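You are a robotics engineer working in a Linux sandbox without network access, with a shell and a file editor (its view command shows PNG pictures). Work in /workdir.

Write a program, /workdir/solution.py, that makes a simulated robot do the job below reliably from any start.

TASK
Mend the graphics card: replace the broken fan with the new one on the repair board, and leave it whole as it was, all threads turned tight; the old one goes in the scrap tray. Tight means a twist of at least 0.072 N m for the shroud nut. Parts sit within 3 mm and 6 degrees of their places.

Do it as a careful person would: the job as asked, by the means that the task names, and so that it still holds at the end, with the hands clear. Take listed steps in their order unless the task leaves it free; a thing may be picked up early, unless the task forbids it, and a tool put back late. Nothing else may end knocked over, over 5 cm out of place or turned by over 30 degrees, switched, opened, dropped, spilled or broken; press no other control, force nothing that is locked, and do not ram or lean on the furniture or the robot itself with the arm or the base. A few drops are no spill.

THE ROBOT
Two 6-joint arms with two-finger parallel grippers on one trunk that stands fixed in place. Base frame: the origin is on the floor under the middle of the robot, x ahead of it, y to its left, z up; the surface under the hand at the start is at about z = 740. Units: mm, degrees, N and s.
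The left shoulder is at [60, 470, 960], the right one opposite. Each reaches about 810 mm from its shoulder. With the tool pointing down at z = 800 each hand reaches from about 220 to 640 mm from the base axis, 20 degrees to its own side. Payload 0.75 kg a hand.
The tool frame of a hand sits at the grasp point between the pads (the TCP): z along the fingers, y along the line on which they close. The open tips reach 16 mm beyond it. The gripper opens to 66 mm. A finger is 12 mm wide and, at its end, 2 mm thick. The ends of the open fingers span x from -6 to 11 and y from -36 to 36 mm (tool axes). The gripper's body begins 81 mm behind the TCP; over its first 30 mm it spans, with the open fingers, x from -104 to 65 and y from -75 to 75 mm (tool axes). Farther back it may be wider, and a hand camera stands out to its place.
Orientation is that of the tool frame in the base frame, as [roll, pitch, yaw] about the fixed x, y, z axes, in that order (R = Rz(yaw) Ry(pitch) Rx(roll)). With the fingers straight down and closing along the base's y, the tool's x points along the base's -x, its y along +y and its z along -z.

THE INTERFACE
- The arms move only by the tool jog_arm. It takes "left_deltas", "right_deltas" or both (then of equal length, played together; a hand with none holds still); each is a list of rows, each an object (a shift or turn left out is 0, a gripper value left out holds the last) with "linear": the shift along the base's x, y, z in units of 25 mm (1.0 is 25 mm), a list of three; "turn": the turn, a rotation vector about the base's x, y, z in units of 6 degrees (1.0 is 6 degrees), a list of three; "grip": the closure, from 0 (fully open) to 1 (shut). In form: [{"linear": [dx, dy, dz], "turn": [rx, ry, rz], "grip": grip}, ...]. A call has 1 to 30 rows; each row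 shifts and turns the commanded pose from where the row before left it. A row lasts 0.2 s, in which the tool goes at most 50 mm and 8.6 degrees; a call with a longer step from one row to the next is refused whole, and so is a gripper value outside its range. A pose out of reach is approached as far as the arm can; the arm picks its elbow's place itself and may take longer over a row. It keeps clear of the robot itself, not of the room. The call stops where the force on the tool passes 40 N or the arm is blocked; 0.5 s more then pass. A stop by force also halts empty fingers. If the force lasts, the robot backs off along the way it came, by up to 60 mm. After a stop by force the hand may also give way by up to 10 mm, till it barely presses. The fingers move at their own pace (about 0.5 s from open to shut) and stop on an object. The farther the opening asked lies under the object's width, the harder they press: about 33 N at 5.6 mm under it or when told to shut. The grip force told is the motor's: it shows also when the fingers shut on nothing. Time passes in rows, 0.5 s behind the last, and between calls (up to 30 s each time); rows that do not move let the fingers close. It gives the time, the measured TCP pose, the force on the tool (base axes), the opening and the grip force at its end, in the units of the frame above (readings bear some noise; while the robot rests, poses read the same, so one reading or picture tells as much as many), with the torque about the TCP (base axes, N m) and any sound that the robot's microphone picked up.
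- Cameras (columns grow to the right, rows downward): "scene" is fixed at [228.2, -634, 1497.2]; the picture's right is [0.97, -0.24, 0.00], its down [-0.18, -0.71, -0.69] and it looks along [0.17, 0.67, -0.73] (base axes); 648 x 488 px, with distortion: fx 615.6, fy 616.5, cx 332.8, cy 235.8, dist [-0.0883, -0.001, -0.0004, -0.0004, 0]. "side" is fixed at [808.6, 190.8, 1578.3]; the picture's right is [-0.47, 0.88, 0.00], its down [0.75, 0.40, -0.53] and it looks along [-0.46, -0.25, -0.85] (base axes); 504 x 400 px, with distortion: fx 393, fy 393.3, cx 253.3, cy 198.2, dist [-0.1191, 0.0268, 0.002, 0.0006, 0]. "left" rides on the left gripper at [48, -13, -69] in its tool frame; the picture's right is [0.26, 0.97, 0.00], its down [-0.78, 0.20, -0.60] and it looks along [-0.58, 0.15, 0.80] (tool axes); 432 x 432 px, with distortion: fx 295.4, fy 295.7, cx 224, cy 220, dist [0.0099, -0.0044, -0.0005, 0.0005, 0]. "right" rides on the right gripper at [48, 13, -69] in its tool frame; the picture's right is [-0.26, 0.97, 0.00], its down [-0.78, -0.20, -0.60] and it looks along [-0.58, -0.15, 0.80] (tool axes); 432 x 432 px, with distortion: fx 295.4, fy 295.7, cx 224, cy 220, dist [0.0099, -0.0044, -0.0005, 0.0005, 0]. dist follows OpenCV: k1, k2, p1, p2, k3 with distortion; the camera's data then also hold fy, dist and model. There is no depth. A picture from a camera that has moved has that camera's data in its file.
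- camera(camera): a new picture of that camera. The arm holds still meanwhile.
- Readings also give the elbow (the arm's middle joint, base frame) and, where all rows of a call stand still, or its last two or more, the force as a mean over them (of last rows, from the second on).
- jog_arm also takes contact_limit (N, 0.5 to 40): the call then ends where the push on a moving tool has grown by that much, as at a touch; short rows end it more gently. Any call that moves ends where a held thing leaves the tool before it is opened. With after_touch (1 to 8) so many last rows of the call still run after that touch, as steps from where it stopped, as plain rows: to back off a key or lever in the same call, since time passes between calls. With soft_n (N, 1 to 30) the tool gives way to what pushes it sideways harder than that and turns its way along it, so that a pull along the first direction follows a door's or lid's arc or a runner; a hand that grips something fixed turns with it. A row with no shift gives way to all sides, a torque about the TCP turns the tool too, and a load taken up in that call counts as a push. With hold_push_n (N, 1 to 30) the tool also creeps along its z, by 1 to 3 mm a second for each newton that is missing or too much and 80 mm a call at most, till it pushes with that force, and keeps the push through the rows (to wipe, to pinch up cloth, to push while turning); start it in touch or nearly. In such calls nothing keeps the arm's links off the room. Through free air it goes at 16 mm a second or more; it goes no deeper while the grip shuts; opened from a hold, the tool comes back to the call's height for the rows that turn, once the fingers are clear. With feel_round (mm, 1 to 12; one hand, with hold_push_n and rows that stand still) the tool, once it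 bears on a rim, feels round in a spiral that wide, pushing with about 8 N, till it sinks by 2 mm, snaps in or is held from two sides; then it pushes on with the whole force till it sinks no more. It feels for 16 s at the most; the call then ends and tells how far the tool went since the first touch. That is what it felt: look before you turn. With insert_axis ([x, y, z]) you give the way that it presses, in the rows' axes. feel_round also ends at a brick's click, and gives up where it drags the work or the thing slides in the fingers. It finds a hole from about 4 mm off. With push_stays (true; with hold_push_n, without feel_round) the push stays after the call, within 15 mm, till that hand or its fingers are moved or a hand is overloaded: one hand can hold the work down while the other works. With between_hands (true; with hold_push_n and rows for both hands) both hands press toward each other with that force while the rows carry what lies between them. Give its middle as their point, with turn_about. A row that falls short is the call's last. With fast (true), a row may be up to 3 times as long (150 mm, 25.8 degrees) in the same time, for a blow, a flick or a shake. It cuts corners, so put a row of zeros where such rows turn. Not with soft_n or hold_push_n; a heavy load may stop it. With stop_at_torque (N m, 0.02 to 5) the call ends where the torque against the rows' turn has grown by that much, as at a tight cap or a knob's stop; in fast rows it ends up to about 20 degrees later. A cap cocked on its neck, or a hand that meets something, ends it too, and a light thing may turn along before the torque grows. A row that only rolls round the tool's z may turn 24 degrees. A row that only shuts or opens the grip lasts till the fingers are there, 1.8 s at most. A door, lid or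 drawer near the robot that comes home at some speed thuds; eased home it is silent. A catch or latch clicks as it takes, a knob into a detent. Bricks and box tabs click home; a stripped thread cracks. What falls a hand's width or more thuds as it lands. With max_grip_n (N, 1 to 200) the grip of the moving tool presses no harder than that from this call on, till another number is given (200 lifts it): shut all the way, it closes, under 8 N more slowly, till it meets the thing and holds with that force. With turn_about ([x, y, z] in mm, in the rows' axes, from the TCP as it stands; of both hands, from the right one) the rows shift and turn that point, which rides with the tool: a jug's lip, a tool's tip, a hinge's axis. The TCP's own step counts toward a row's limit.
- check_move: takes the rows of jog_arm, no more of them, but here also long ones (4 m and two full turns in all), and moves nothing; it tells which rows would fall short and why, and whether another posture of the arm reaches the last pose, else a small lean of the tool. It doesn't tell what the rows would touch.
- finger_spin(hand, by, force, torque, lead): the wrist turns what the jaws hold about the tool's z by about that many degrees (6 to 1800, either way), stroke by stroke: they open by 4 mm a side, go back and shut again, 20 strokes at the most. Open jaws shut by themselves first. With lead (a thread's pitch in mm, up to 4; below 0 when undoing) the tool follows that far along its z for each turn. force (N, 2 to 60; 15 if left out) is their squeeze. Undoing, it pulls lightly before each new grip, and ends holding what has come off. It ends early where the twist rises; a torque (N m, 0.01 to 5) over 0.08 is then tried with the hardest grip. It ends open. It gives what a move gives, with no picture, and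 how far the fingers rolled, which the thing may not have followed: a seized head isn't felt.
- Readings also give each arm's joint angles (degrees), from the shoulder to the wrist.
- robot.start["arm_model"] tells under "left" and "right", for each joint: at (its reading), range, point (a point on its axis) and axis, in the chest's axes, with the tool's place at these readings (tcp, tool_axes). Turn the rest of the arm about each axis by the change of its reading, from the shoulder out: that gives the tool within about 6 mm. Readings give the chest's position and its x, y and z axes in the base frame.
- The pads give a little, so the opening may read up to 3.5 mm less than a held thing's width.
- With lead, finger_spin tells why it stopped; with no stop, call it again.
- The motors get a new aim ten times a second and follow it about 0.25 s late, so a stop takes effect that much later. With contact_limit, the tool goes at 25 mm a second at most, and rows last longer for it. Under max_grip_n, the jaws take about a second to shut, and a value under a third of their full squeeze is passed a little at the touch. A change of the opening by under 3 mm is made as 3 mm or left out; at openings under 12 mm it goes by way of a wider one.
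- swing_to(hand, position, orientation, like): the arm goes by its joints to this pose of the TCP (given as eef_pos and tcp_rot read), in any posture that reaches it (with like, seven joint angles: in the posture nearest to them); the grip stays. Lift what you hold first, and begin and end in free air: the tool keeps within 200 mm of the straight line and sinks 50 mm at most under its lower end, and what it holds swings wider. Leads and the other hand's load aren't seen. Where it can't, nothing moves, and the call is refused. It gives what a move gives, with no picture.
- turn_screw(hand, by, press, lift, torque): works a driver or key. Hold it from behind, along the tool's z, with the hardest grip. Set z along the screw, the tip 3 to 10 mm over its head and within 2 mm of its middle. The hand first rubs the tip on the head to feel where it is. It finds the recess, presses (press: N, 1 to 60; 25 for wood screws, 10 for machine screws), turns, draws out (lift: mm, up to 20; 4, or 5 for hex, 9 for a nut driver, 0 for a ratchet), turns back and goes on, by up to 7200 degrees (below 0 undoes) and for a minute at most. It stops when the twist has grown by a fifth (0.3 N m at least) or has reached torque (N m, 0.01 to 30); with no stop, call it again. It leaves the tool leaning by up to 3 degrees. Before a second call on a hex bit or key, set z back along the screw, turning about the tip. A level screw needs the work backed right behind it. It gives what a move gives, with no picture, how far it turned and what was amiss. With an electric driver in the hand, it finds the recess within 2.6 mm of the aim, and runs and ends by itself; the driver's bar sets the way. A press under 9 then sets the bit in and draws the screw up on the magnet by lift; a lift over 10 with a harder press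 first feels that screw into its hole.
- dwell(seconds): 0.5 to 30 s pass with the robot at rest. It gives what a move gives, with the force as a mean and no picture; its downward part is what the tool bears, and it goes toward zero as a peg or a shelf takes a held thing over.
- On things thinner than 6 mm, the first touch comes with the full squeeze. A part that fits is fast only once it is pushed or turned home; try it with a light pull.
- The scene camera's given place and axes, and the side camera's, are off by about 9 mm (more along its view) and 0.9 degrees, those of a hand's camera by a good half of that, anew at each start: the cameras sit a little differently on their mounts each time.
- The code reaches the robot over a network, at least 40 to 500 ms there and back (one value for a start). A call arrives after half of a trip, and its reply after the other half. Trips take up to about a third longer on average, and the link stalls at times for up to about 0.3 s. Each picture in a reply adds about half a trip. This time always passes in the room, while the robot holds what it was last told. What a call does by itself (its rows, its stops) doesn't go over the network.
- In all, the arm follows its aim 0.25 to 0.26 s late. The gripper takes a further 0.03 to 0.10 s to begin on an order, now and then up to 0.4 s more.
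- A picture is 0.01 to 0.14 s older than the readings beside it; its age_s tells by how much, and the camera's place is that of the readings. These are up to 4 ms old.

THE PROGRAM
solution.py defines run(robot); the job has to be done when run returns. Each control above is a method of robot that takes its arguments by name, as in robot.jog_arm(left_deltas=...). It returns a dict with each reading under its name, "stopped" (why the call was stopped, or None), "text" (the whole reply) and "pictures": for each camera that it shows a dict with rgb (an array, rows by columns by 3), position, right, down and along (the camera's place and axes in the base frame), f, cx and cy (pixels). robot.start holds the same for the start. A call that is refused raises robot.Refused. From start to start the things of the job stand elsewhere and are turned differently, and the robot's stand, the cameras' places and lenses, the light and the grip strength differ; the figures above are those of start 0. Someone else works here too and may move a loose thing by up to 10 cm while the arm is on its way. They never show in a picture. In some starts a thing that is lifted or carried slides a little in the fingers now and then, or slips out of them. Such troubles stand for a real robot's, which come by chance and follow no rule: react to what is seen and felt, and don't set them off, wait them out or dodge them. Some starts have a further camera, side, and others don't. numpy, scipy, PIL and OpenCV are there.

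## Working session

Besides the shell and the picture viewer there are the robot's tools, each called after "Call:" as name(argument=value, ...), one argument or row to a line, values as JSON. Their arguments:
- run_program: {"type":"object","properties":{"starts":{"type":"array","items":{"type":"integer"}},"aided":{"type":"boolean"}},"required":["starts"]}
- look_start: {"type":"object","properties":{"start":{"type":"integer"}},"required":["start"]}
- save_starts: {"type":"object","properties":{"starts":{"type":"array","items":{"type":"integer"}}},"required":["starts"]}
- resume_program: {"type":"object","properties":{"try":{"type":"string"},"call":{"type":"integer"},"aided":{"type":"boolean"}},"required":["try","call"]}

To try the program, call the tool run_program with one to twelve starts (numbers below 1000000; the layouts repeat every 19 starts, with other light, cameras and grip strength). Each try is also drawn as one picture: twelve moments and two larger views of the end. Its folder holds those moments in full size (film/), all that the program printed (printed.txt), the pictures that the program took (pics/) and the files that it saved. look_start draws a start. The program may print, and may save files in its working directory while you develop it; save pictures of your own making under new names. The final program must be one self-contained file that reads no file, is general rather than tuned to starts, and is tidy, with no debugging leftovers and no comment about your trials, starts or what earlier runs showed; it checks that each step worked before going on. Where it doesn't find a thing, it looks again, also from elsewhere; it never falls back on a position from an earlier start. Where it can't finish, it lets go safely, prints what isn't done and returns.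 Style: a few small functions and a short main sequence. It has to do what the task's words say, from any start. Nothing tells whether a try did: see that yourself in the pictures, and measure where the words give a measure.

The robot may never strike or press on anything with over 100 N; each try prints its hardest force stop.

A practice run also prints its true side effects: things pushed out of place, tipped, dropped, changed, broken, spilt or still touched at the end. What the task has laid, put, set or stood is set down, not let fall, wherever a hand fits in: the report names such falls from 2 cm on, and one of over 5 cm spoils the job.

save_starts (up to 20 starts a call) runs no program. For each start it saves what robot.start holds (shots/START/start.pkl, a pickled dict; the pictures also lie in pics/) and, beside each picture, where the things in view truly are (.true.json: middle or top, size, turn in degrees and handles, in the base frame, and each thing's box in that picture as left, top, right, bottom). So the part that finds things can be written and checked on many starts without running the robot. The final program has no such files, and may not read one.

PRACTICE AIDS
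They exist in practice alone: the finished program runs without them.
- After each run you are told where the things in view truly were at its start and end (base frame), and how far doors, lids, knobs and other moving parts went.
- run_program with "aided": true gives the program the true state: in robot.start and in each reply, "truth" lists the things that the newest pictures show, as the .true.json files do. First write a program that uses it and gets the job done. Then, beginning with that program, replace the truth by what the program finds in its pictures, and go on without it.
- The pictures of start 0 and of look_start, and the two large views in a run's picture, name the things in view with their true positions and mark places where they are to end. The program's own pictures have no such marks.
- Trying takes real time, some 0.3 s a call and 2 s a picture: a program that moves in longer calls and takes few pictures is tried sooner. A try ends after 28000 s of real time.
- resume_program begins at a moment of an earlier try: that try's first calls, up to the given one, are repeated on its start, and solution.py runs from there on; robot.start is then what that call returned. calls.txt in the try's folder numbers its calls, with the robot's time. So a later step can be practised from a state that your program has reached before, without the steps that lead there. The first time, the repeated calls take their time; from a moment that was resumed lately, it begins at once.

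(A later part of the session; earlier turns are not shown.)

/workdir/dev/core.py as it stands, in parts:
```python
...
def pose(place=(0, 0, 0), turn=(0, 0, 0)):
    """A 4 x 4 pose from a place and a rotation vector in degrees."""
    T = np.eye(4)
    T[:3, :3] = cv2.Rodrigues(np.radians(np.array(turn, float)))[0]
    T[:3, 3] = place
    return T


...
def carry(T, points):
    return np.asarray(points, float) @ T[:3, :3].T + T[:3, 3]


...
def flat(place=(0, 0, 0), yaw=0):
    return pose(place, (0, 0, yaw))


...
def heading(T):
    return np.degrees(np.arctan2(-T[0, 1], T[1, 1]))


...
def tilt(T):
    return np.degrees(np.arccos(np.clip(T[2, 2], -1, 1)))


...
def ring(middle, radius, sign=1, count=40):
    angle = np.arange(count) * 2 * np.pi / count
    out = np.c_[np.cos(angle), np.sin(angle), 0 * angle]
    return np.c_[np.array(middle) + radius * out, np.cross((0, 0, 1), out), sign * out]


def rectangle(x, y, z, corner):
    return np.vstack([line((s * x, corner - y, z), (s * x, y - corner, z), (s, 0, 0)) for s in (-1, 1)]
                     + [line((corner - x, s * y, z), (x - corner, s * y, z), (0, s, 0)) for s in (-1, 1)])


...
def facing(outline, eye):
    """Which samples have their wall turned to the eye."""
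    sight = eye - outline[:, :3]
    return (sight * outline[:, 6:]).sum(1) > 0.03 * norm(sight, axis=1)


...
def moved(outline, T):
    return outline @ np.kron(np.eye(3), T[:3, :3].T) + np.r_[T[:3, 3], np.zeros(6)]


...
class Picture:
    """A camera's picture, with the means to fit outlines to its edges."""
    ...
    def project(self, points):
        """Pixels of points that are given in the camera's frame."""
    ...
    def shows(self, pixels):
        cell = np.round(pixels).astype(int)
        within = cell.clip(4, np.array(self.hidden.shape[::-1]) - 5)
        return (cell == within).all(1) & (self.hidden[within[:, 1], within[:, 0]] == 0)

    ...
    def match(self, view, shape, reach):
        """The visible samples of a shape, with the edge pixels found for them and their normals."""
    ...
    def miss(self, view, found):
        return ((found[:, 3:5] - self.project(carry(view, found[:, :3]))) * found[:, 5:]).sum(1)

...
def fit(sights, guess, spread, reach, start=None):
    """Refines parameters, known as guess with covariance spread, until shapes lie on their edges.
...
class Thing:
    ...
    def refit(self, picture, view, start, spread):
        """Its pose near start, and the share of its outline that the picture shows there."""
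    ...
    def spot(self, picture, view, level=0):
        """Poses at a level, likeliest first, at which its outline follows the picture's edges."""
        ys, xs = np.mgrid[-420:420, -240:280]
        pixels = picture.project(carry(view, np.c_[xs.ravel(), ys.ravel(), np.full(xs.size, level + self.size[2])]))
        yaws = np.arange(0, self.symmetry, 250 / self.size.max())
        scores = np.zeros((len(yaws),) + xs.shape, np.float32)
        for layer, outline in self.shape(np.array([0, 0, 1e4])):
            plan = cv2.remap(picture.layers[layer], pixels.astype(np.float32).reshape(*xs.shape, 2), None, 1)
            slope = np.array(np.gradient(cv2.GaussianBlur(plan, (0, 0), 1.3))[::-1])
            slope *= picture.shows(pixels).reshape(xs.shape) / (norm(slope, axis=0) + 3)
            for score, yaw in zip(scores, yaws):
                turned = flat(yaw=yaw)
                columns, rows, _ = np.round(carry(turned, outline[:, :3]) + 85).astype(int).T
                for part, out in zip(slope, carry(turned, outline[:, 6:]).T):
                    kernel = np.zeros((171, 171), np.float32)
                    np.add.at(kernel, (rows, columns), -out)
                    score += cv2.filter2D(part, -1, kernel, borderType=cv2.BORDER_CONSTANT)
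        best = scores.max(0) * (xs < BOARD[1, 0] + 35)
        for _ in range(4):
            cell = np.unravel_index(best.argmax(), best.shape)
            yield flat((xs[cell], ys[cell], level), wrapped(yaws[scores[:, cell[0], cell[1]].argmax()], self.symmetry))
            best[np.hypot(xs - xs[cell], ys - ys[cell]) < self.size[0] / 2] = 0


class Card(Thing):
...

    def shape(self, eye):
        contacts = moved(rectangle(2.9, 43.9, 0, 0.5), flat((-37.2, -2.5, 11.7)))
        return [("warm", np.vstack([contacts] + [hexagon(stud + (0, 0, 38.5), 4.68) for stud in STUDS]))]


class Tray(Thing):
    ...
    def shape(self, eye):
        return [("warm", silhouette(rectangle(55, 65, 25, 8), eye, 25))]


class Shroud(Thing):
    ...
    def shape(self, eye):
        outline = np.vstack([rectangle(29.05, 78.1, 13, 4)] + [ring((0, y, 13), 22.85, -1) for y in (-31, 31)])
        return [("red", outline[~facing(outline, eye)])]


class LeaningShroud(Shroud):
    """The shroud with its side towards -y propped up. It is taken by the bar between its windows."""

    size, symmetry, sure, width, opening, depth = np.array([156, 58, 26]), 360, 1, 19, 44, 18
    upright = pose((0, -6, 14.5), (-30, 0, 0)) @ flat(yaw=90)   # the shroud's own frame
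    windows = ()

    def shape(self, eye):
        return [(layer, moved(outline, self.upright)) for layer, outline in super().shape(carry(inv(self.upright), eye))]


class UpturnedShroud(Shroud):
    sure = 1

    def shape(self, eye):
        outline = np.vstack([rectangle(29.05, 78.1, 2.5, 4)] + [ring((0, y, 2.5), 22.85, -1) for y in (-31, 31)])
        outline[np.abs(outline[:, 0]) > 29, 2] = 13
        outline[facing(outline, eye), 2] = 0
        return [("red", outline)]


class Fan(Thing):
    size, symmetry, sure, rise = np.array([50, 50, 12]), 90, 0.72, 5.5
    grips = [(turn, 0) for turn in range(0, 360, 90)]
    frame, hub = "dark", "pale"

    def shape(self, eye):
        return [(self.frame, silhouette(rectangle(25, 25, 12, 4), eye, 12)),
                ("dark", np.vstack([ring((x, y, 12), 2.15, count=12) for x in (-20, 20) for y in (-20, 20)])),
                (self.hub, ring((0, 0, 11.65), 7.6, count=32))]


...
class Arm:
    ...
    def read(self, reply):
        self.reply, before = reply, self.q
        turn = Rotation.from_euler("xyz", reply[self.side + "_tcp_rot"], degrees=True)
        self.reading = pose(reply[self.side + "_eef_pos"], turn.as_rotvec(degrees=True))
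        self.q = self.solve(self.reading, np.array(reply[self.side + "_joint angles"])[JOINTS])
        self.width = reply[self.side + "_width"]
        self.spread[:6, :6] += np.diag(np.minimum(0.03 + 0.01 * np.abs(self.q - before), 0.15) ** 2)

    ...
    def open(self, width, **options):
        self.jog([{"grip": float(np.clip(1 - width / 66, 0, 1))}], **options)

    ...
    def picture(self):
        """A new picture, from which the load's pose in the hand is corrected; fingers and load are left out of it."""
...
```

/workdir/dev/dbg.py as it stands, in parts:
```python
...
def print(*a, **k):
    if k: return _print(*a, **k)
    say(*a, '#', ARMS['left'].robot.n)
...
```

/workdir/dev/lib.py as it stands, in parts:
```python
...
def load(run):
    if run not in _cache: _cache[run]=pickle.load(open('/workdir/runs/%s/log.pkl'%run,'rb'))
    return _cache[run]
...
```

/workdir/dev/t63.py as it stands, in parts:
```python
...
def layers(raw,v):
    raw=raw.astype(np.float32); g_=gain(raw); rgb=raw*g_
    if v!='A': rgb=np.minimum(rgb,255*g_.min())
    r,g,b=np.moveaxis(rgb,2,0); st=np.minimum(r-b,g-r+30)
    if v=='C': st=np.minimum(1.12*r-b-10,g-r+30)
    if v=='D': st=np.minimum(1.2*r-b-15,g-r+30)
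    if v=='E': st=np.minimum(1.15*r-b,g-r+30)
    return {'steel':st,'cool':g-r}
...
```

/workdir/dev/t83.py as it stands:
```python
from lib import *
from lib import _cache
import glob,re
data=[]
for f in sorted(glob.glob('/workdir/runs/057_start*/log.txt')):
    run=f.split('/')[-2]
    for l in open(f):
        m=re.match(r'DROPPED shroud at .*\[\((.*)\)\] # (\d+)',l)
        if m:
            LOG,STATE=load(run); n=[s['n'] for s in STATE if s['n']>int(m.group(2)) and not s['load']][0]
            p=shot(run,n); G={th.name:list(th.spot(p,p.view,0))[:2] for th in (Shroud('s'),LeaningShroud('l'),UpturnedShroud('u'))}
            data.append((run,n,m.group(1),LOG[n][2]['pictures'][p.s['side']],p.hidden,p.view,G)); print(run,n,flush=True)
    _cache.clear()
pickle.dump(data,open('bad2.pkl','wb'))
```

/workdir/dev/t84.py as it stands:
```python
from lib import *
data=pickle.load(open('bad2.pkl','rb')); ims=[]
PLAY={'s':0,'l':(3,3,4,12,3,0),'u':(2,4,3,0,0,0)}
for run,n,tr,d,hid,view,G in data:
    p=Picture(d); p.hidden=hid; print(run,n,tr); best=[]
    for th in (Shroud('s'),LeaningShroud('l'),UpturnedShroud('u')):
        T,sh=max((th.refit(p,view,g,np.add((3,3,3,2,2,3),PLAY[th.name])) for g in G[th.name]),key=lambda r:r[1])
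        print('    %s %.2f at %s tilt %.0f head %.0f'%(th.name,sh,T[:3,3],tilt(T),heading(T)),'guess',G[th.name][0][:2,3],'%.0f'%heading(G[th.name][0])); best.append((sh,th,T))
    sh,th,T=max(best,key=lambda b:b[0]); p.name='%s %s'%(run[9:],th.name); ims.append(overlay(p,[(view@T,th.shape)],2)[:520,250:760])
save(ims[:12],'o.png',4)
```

View /workdir/dev/o.png

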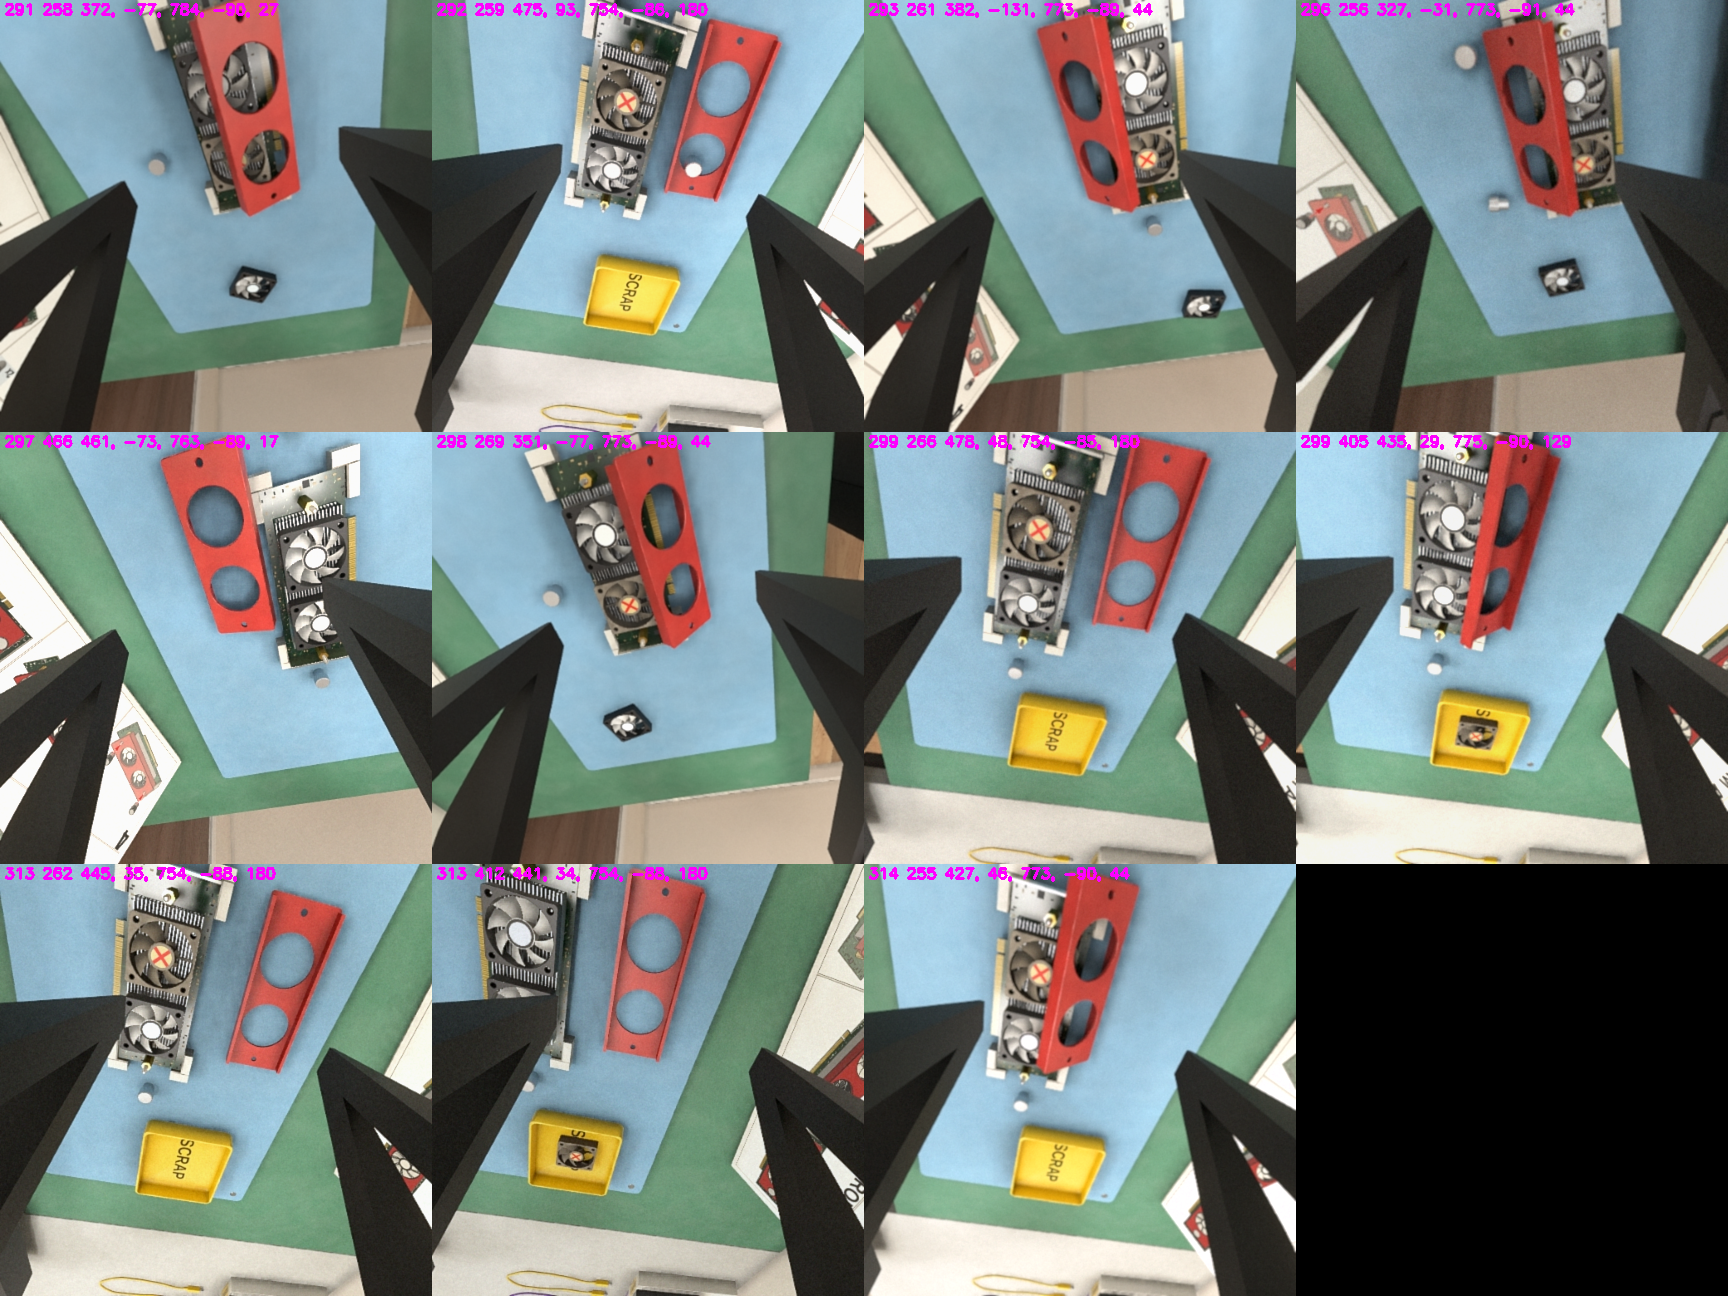

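```bash
cd /workdir/dev; python3 - <<'E'
s=open('core.py').read()
a=s.index("        ys, xs = np.mgrid[-420:420, -240:280]"); b=s.index("        best = scores.max(0)")
s=s[:a]+'''        pitch = 1 + self.size.max() // 140
        ys, xs = np.mgrid[-420:420:pitch, -240:280:pitch]
        pixels = picture.project(carry(view, np.c_[xs.ravel(), ys.ravel(), np.full(xs.size, level + self.size[2])]))
        yaws = np.arange(0, self.symmetry, 250 * pitch / self.size.max())
        scores = np.zeros((len(yaws),) + xs.shape, np.float32)
        for layer, outline in self.shape(np.array([0, 0, 1e4])):
            plan = cv2.remap(picture.layers[layer], pixels.astype(np.float32).reshape(*xs.shape, 2), None, 1)
            slope = np.array(np.gradient(cv2.GaussianBlur(plan, (0, 0), 1.3))[::-1])
            slope *= picture.shows(pixels).reshape(xs.shape) / (norm(slope, axis=0) + 3)
            for score, yaw in zip(scores, yaws):
                turned = moved(outline, flat(yaw=yaw))
                columns, rows = np.round(turned[:, :2] / pitch + 85).astype(int).T
                for part, out in zip(slope, turned[:, 6:].T):
                    kernel = np.zeros((171, 171), np.float32)
                    np.add.at(kernel, (rows, columns), -out)
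                    score += cv2.filter2D(part, -1, kernel, borderType=cv2.BORDER_CONSTANT)
'''+s[b:]
open('core.py','w').write(s)
E
time timeout 400 python3 t83.py | tail -1; time timeout 170 python3 t84.py
```

```text
057_start314 255
057_start291 258 372, -77, 784, -90, 27
    s 0.36 at [-22.19   9.35   0.26] tilt 1 head -0 guess [-22.  12.] -0
    l 0.99 at [-24.53   1.71  14.95] tilt 3 head 90 guess [-24.   6.] 90
    u 0.33 at [-22.15  14.68   0.38] tilt 1 head -0 guess [-22.  12.] -0
057_start292 259 475, 93, 754, -86, 180
    s 0.73 at [81.18 26.11 -2.19] tilt 2 head 4 guess [80. 24.] 3
    l 0.54 at [  20.69 -217.11    4.  ] tilt 29 head 91 guess [74. 28.] 93
    u 0.82 at [83.06 21.14 -5.81] tilt 3 head 3 guess [80. 24.] 3
057_start292 418 479, 87, 754, -92, 0
    s 1.00 at [86.35 15.78 -0.42] tilt 0 head -2 guess [86. 16.] -1
    l 1.00 at [98.34 15.82 -9.28] tilt 29 head -92 guess [84. 20.] -91
    u 0.75 at [86.61 15.57  9.82] tilt 1 head -2 guess [86. 16.] -1
057_start293 261 382, -131, 773, -89, 44
    s 0.41 at [-8.1  16.35  2.75] tilt 1 head -2 guess [38.  0.] -1
    l 0.56 at [38.74 -1.33 -3.56] tilt 5 head 90 guess [36. -2.] 90
    u 0.45 at [ 39.91  -1.43 -32.53] tilt 2 head 0 guess [38.  0.] -1
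057_start294 255 342, 21, 783, -90, 0
    s 0.44 at [  40.58 -239.21   -0.16] tilt 2 head 0 guess [ 2. -6.] -0
    l 1.00 at [12.81 -0.95 19.14] tilt 30 head -90 guess [ 4. -4.] -91
    u 0.74 at [ 0.35 -5.19 29.63] tilt 3 head -0 guess [ 2. -6.] -0
057_start294 400 419, 40, 754, -90, 0
    s 1.00 at [76.33 18.06 -0.48] tilt 0 head 0 guess [76. 16.] -1
    l 1.00 at [ 88.49  18.15 -10.37] tilt 29 head -90 guess [78. 22.] -91
    u 0.79 at [76.31 14.98  1.47] tilt 2 head 0 guess [76. 16.] -1
057_start295 268 483, 94, 754, -90, 0
    s 1.00 at [90.72 73.57 -1.8 ] tilt 0 head 0 guess [90. 74.] -0
    l 0.98 at [ 78.92  72.76 -13.82] tilt 28 head 90 guess [88. 78.] 90
    u 0.74 at [90.81 71.62  1.73] tilt 3 head 0 guess [90. 74.] -0
057_start296 256 327, -31, 773, -91, 44
    s 0.55 at [-10.09  20.18  -1.84] tilt 1 head -0 guess [34. -2.] -1
    l 0.58 at [33.01 -1.2  -2.98] tilt 6 head 89 guess [34. -2.] 90
    u 0.44 at [-11.8   29.72  -8.84] tilt 4 head -1 guess [34. -2.] -1
057_start297 266 468, -83, 754, -90, 0
    s 1.00 at [ 76.39 -54.95  -0.32] tilt 0 head -0 guess [ 76. -54.] -0
    l 1.00 at [ 88.73 -55.06  -9.91] tilt 30 head -90 guess [ 78. -58.] -88
    u 0.68 at [ 76.52 -54.27   5.57] tilt 3 head -0 guess [ 76. -54.] -0
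057_start297 466 461, -73, 763, -89, 17
    s 0.47 at [ 67.57 -44.91   2.59] tilt 1 head 0 guess [ 68. -42.] -0
    l 1.00 at [ 75.02 -44.83  -5.36] tilt 13 head -89 guess [ 68. -46.] -88
    u 0.49 at [ 67.76 -44.52   2.44] tilt 2 head 0 guess [ 68. -42.] -0
057_start298 269 351, -77, 773, -89, 44
    s 0.42 at [-38.37 -59.09 -10.86] tilt 3 head 1 guess [-40.   4.] -0
    l 0.58 at [-36.54   2.59  -3.09] tilt 3 head -89 guess [-40.   2.] -88
    u 0.45 at [-38.62   2.03 -13.93] tilt 1 head 1 guess [-40.   4.] -0
057_start299 266 478, 48, 754, -85, 180
    s 0.64 at [88.19 30.1  -1.8 ] tilt 2 head 6 guess [86. 28.] 6
    l 0.72 at [ 84.67  26.3  -16.13] tilt 5 head 95 guess [80. 32.] 93
    u 0.89 at [88.84 26.32 -2.27] tilt 2 head 4 guess [86. 28.] 6
057_start299 405 435, 29, 775, -90, 129
    s 0.68 at [  91.   -238.54    1.68] tilt 2 head 0 guess [44.  6.] -1
    l 0.64 at [ 103.89 -224.39    2.92] tilt 30 head -90 guess [44.  8.] -91
    u 0.45 at [  93.42 -247.02    7.47] tilt 1 head -0 guess [44.  6.] -1
057_start312 379 446, -67, 754, -92, 0
    s 1.00 at [103.72  58.96  -0.17] tilt 0 head -2 guess [104.  60.] -4
    l 1.00 at [91.49 59.41 -9.97] tilt 29 head 88 guess [102.  56.] 90
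    u 0.78 at [103.66  62.17   1.75] tilt 3 head -2 guess [104.  60.] -4
057_start313 262 445, 35, 754, -88, 180
    s 0.73 at [103.11  17.77  -1.59] tilt 1 head 2 guess [102.  16.] -0
    l 0.82 at [ 97.71  13.66 -17.38] tilt 12 head 92 guess [96. 20.] 90
    u 0.87 at [103.79  13.31  -2.55] tilt 2 head 1 guess [102.  16.] -0
057_start313 412 441, 34, 754, -88, 180
    s 0.90 at [97.31 13.14 -2.46] tilt 3 head 2 guess [98. 12.] -0
    l 0.91 at [ 85.1   12.26 -12.9 ] tilt 29 head 94 guess [94. 20.] 93
    u 1.00 at [97.44  9.21 -1.05] tilt 0 head 2 guess [98. 12.] -0
057_start314 255 427, 46, 773, -90, 44
    s 0.46 at [  36.47 -238.29    0.73] tilt 1 head 0 guess [36. 20.] 3
    l 0.58 at [35.06 21.58 -4.54] tilt 5 head 91 guess [34. 22.] 93
    u 0.43 at [ 36.47  21.93 -32.26] tilt 2 head 1 guess [36. 20.] 3
real	1m23.304s
user	1m20.948s
sys	0m1.966s

real	0m39.261s
user	0m37.459s
sys	0m0.236s
```

```bash
cd /workdir/dev; python3 - <<'E'
s=open('core.py').read()
a=s.index("    def shape(self, eye):\n        outline = np.vstack([rectangle(29.05, 78.1, 13, 4)]"); b=s.index("class Fan(Thing)")
s=s[:a-1]+'''    outline = np.vstack([rectangle(29.05, 78.1, 13, 4)] + [ring((0, y, 13), 22.85, -1) for y in (-31, 31)])

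    def shape(self, eye):
        return [("red", self.outline[~facing(self.outline, eye)])]


class UpturnedShroud(Shroud):
    sure, play = 1, (2, 4, 3, 0, 0, 0)
    upright = pose((0, 0, 13), (180, 0, 0))   # the shroud's own frame

    def shape(self, eye):
        eye, outline = carry(inv(self.upright), eye), self.outline.copy()
        lower = facing(outline, eye) == (eye[2] > 13)
        outline[lower, 2] = np.where(np.abs(outline[lower, 0]) > 29, 0, 10.5)
        return [("red", moved(outline, self.upright))]


class LeaningShroud(UpturnedShroud):
    """The shroud with its side towards -y propped up. It is taken by the bar between its windows."""

    size, symmetry, width, opening, depth = np.array([156, 58, 27]), 360, 19, 44, 19
    play, windows = (3, 6, 4, 12, 3, 0), ()
    upright = pose((0, -7, 16.6), (-35, 0, 0)) @ flat(yaw=90)


'''+s[b:]
open('core.py','w').write(s)
E
sed -i "s/PLAY\[th.name\]/getattr(th,'play',0)/; s/ims\[:12\]/[ims[i] for i in (0,1,3,7,9,10,11,14)]/" t84.py; time timeout 170 python3 t84.py | grep -v "^    s" | cut -c1-62
```

```text
057_start291 258 372, -77, 784, -90, 27
    l 0.94 at [-27.04   1.77  13.59] tilt 8 head 90 guess [-24
    u 0.33 at [-22.15  14.68   0.38] tilt 1 head -0 guess [-22
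057_start292 259 475, 93, 754, -86, 180
    l 0.65 at [ 80.17  21.38 -17.02] tilt 6 head 93 guess [74.
    u 0.82 at [83.06 21.14 -5.81] tilt 3 head 3 guess [80. 24.
057_start292 418 479, 87, 754, -92, 0
    l 0.82 at [ 98.93  15.01 -11.25] tilt 22 head -92 guess [8
    u 0.75 at [86.61 15.57  9.82] tilt 1 head -2 guess [86. 16
057_start293 261 382, -131, 773, -89, 44
    l 0.46 at [38.58 -3.05  0.95] tilt 15 head 90 guess [36. -
    u 0.45 at [ 39.91  -1.43 -32.53] tilt 2 head 0 guess [38. 
057_start294 255 342, 21, 783, -90, 0
    l 0.90 at [13.79 -1.11 18.45] tilt 29 head -90 guess [ 4. 
    u 0.74 at [ 0.35 -5.19 29.64] tilt 3 head -0 guess [ 2. -6
057_start294 400 419, 40, 754, -90, 0
    l 1.00 at [91.39 18.26 -9.82] tilt 34 head -90 guess [78. 
    u 0.79 at [76.31 14.98  1.47] tilt 2 head 0 guess [76. 16.
057_start295 268 483, 94, 754, -90, 0
    l 1.00 at [ 75.67  73.48 -11.48] tilt 35 head 90 guess [88
    u 0.74 at [90.81 71.62  1.73] tilt 3 head 0 guess [90. 74.
057_start296 256 327, -31, 773, -91, 44
    l 0.48 at [33.25 -3.67  1.84] tilt 12 head 89 guess [34. -
    u 0.44 at [-11.73  29.64  -8.69] tilt 3 head -1 guess [34.
057_start297 266 468, -83, 754, -90, 0
    l 1.00 at [ 91.62 -55.08  -9.52] tilt 35 head -90 guess [ 
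    u 0.68 at [ 76.52 -54.27   5.57] tilt 3 head -0 guess [ 76
057_start297 466 461, -73, 763, -89, 17
    l 0.95 at [ 77.89 -44.59  -6.73] tilt 18 head -89 guess [ 
    u 0.49 at [ 67.76 -44.52   2.44] tilt 2 head 0 guess [ 68.
057_start298 269 351, -77, 773, -89, 44
    l 0.55 at [-36.52   1.47   3.2 ] tilt 2 head -89 guess [-4
    u 0.45 at [-38.62   2.03 -13.93] tilt 1 head 1 guess [-40.
057_start299 266 478, 48, 754, -85, 180
    l 0.67 at [ 83.43  25.85 -18.57] tilt 6 head 95 guess [80.
    u 0.89 at [88.84 26.32 -2.27] tilt 2 head 4 guess [86. 28.
057_start299 405 435, 29, 775, -90, 129
    l 0.65 at [42.82  8.29 -8.2 ] tilt 12 head -90 guess [44. 
    u 0.45 at [  93.42 -247.02    7.47] tilt 1 head -0 guess [
057_start312 379 446, -67, 754, -92, 0
    l 1.00 at [88.72 59.49 -9.66] tilt 34 head 88 guess [102. 
    u 0.78 at [103.66  62.17   1.75] tilt 3 head -2 guess [104
057_start313 262 445, 35, 754, -88, 180
    l 0.73 at [ 98.17  13.24 -19.33] tilt 7 head 91 guess [96.
    u 0.87 at [103.79  13.31  -2.55] tilt 2 head 1 guess [102.
057_start313 412 441, 34, 754, -88, 180
    l 0.82 at [ 82.07  12.09 -13.39] tilt 35 head 94 guess [94
    u 1.00 at [97.44  9.21 -1.05] tilt 0 head 2 guess [98. 12.
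057_start314 255 427, 46, 773, -90, 44
    l 0.54 at [35.06 23.11  2.2 ] tilt 16 head 91 guess [34. 2
    u 0.43 at [ 36.47  21.93 -32.26] tilt 2 head 1 guess [36. 
real	0m40.572s
user	0m39.516s
sys	0m0.219s
```

View /workdir/dev/o.png

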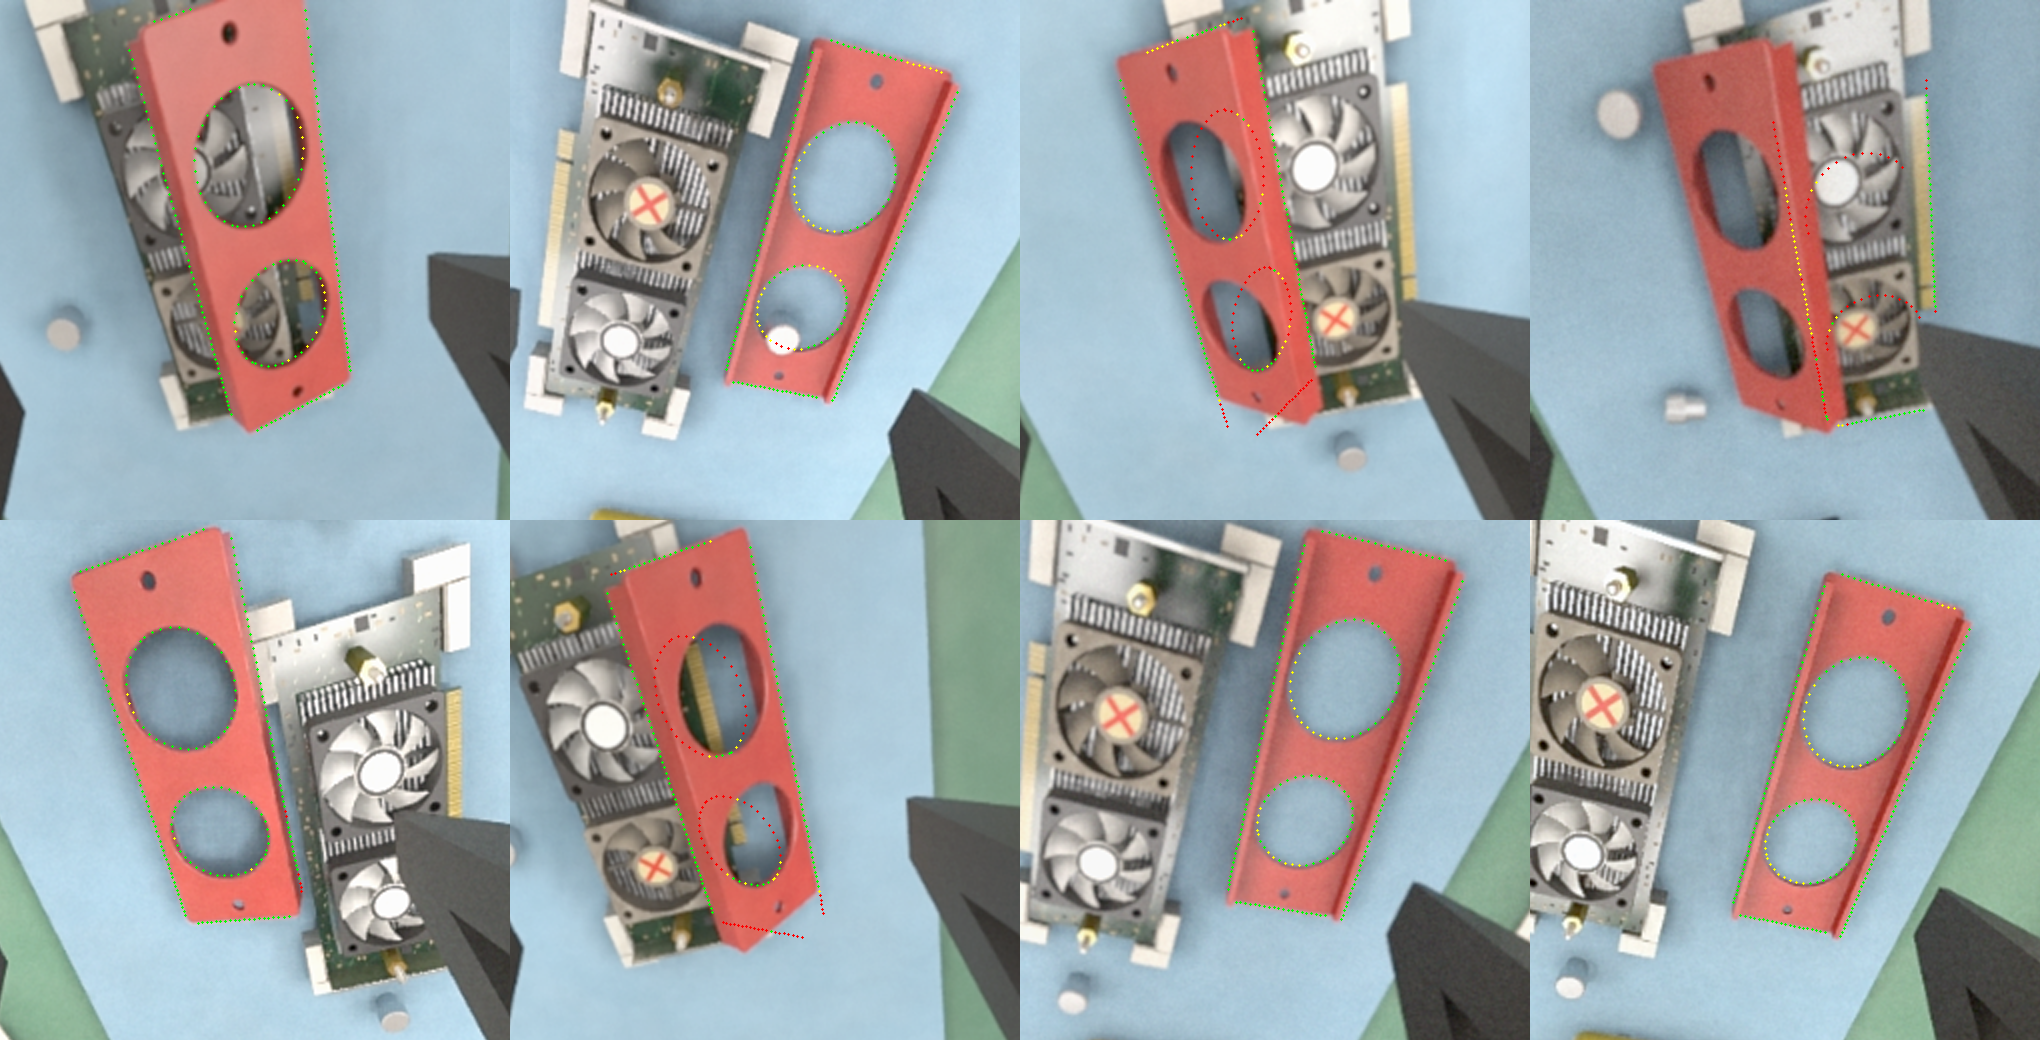

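```bash
cd /workdir/dev; python3 - <<'E'
s=open('core.py').read()
s=s.replace('''        lower = facing(outline, eye) == (eye[2] > 13)
        outline[lower, 2] = np.where(np.abs(outline[lower, 0]) > 29, 0, 10.5)
        return [("red", moved(outline, self.upright))]
''','''        skirt = np.abs(outline[:, 0]) > 29
        past_skirts = np.abs(outline[:, 0] * eye[2] - eye[0] * 13) < 26 * abs(eye[2] - 13)
        outline[:, 2] -= (facing(outline, eye) == (eye[2] > 13)) * np.where(skirt, self.SK, self.PL)
        return [("red", moved(outline[skirt | past_skirts], self.upright))]
''')
s=s.replace('''size, symmetry, width, opening, depth = np.array([156, 58, 27]), 360, 19, 44, 19''','''size, width, opening, depth = np.array([156, 58, 27]), 19, 44, 19''')
s=s.replace('''@ flat(yaw=90)

''','''@ flat(yaw=90)

    def spot(self, picture, view, level=0):
        return [T @ flat(yaw=turn) for T in super().spot(picture, view, level) for turn in (0, 180)]

''',1)
open('core.py','w').write(s)
E
cat > t85.py <<'E'
from lib import *
data=pickle.load(open('bad2.pkl','rb')); F=[]
UpturnedShroud.SK,UpturnedShroud.PL=12,2
for run,n,tr,d,hid,view,G in data:
    t=int(tr.split(',')[-1])
    if t<8 or t==129: continue
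    p=Picture(d); p.hidden=hid; th=UpturnedShroud('u') if t>170 else LeaningShroud('l')
    T,sh=max((th.refit(p,view,g@flat(yaw=a),np.add((3,3,3,2,2,3),th.play)) for g in G[th.name][:1] for a in (0,180)),key=lambda r:r[1])
    print(run,t,'%.2f at %s tilt %.0f head %.0f'%(sh,T[:3,3],tilt(T@th.upright),heading(T))); F.append((p,view,th,T))
for sk in (10,11,12,13):
    for pl in (1.5,2,2.5,3):
        UpturnedShroud.SK,UpturnedShroud.PL=sk,pl; e=[];z=[]
        for p,view,th,T in F:
            x=fit([(p,lambda x:view@T@pose(x[:3],x[3:]),th.shape)],np.zeros(6),np.eye(6)*100,5)[0]; V=view@T@pose(x[:3],x[3:])
            e.append(np.nanmean(np.minimum(np.abs(p.miss(V,p.match(V,th.shape,2))),1)))
        print(sk,pl,np.array(e),'%.3f'%np.mean(e))
E
python3 t85.py
```

```text
057_start291 27 1.00 at [-26.93   1.5   14.32] tilt 27 head 90
057_start292 180 0.87 at [82.84 21.25 -4.38] tilt 177 head 3
057_start293 44 0.96 at [39.02 -3.81  2.65] tilt 43 head -90
057_start296 44 1.00 at [35.09 -4.4   3.22] tilt 43 head -91
057_start297 17 0.98 at [ 77.76 -44.8   -6.25] tilt 17 head -89
057_start298 44 1.00 at [-41.49   0.74   3.22] tilt 44 head 91
057_start299 180 0.95 at [88.64 26.39 -0.92] tilt 178 head 4
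057_start313 180 0.93 at [103.55  13.46  -1.08] tilt 178 head 1
057_start313 180 1.00 at [97.44  9.27 -0.33] tilt 180 head 2
057_start314 44 0.98 at [35.49 23.72  2.58] tilt 43 head -89
10 1.5 [0.26 0.22 0.23 0.25 0.13 0.24 0.22 0.22 0.13 0.25] 0.215
10 2 [0.28 0.24 0.23 0.25 0.14 0.26 0.23 0.24 0.15 0.26] 0.229
10 2.5 [0.3  0.26 0.25 0.26 0.17 0.27 0.26 0.27 0.18 0.28] 0.249
10 3 [0.31 0.27 0.26 0.28 0.2  0.29 0.28 0.29 0.21 0.28] 0.269
11 1.5 [0.19 0.27 0.27 0.29 0.11 0.22 0.23 0.25 0.08 0.27] 0.219
11 2 [0.21 0.28 0.26 0.28 0.13 0.23 0.24 0.26 0.11 0.29] 0.231
11 2.5 [0.24 0.29 0.28 0.3  0.15 0.25 0.25 0.27 0.14 0.3 ] 0.248
11 3 [0.25 0.28 0.3  0.31 0.18 0.27 0.27 0.28 0.18 0.31] 0.263
12 1.5 [0.13 0.35 0.21 0.24 0.14 0.13 0.3  0.31 0.07 0.22] 0.209
12 2 [0.15 0.34 0.21 0.23 0.15 0.15 0.3  0.31 0.09 0.24] 0.217
12 2.5 [0.17 0.33 0.22 0.25 0.18 0.18 0.3  0.31 0.12 0.25] 0.230
12 3 [0.19 0.33 0.24 0.27 0.2  0.19 0.3  0.31 0.16 0.26] 0.243
13 1.5 [0.13 0.42 0.13 0.16 0.18 0.09 0.38 0.39 0.09 0.15] 0.211
13 2 [0.15 0.41 0.13 0.16 0.2  0.1  0.38 0.39 0.1  0.17] 0.218
13 2.5 [0.18 0.39 0.14 0.17 0.22 0.12 0.37 0.38 0.12 0.18] 0.228
13 3 [0.19 0.38 0.16 0.19 0.24 0.13 0.36 0.37 0.15 0.18] 0.236
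```

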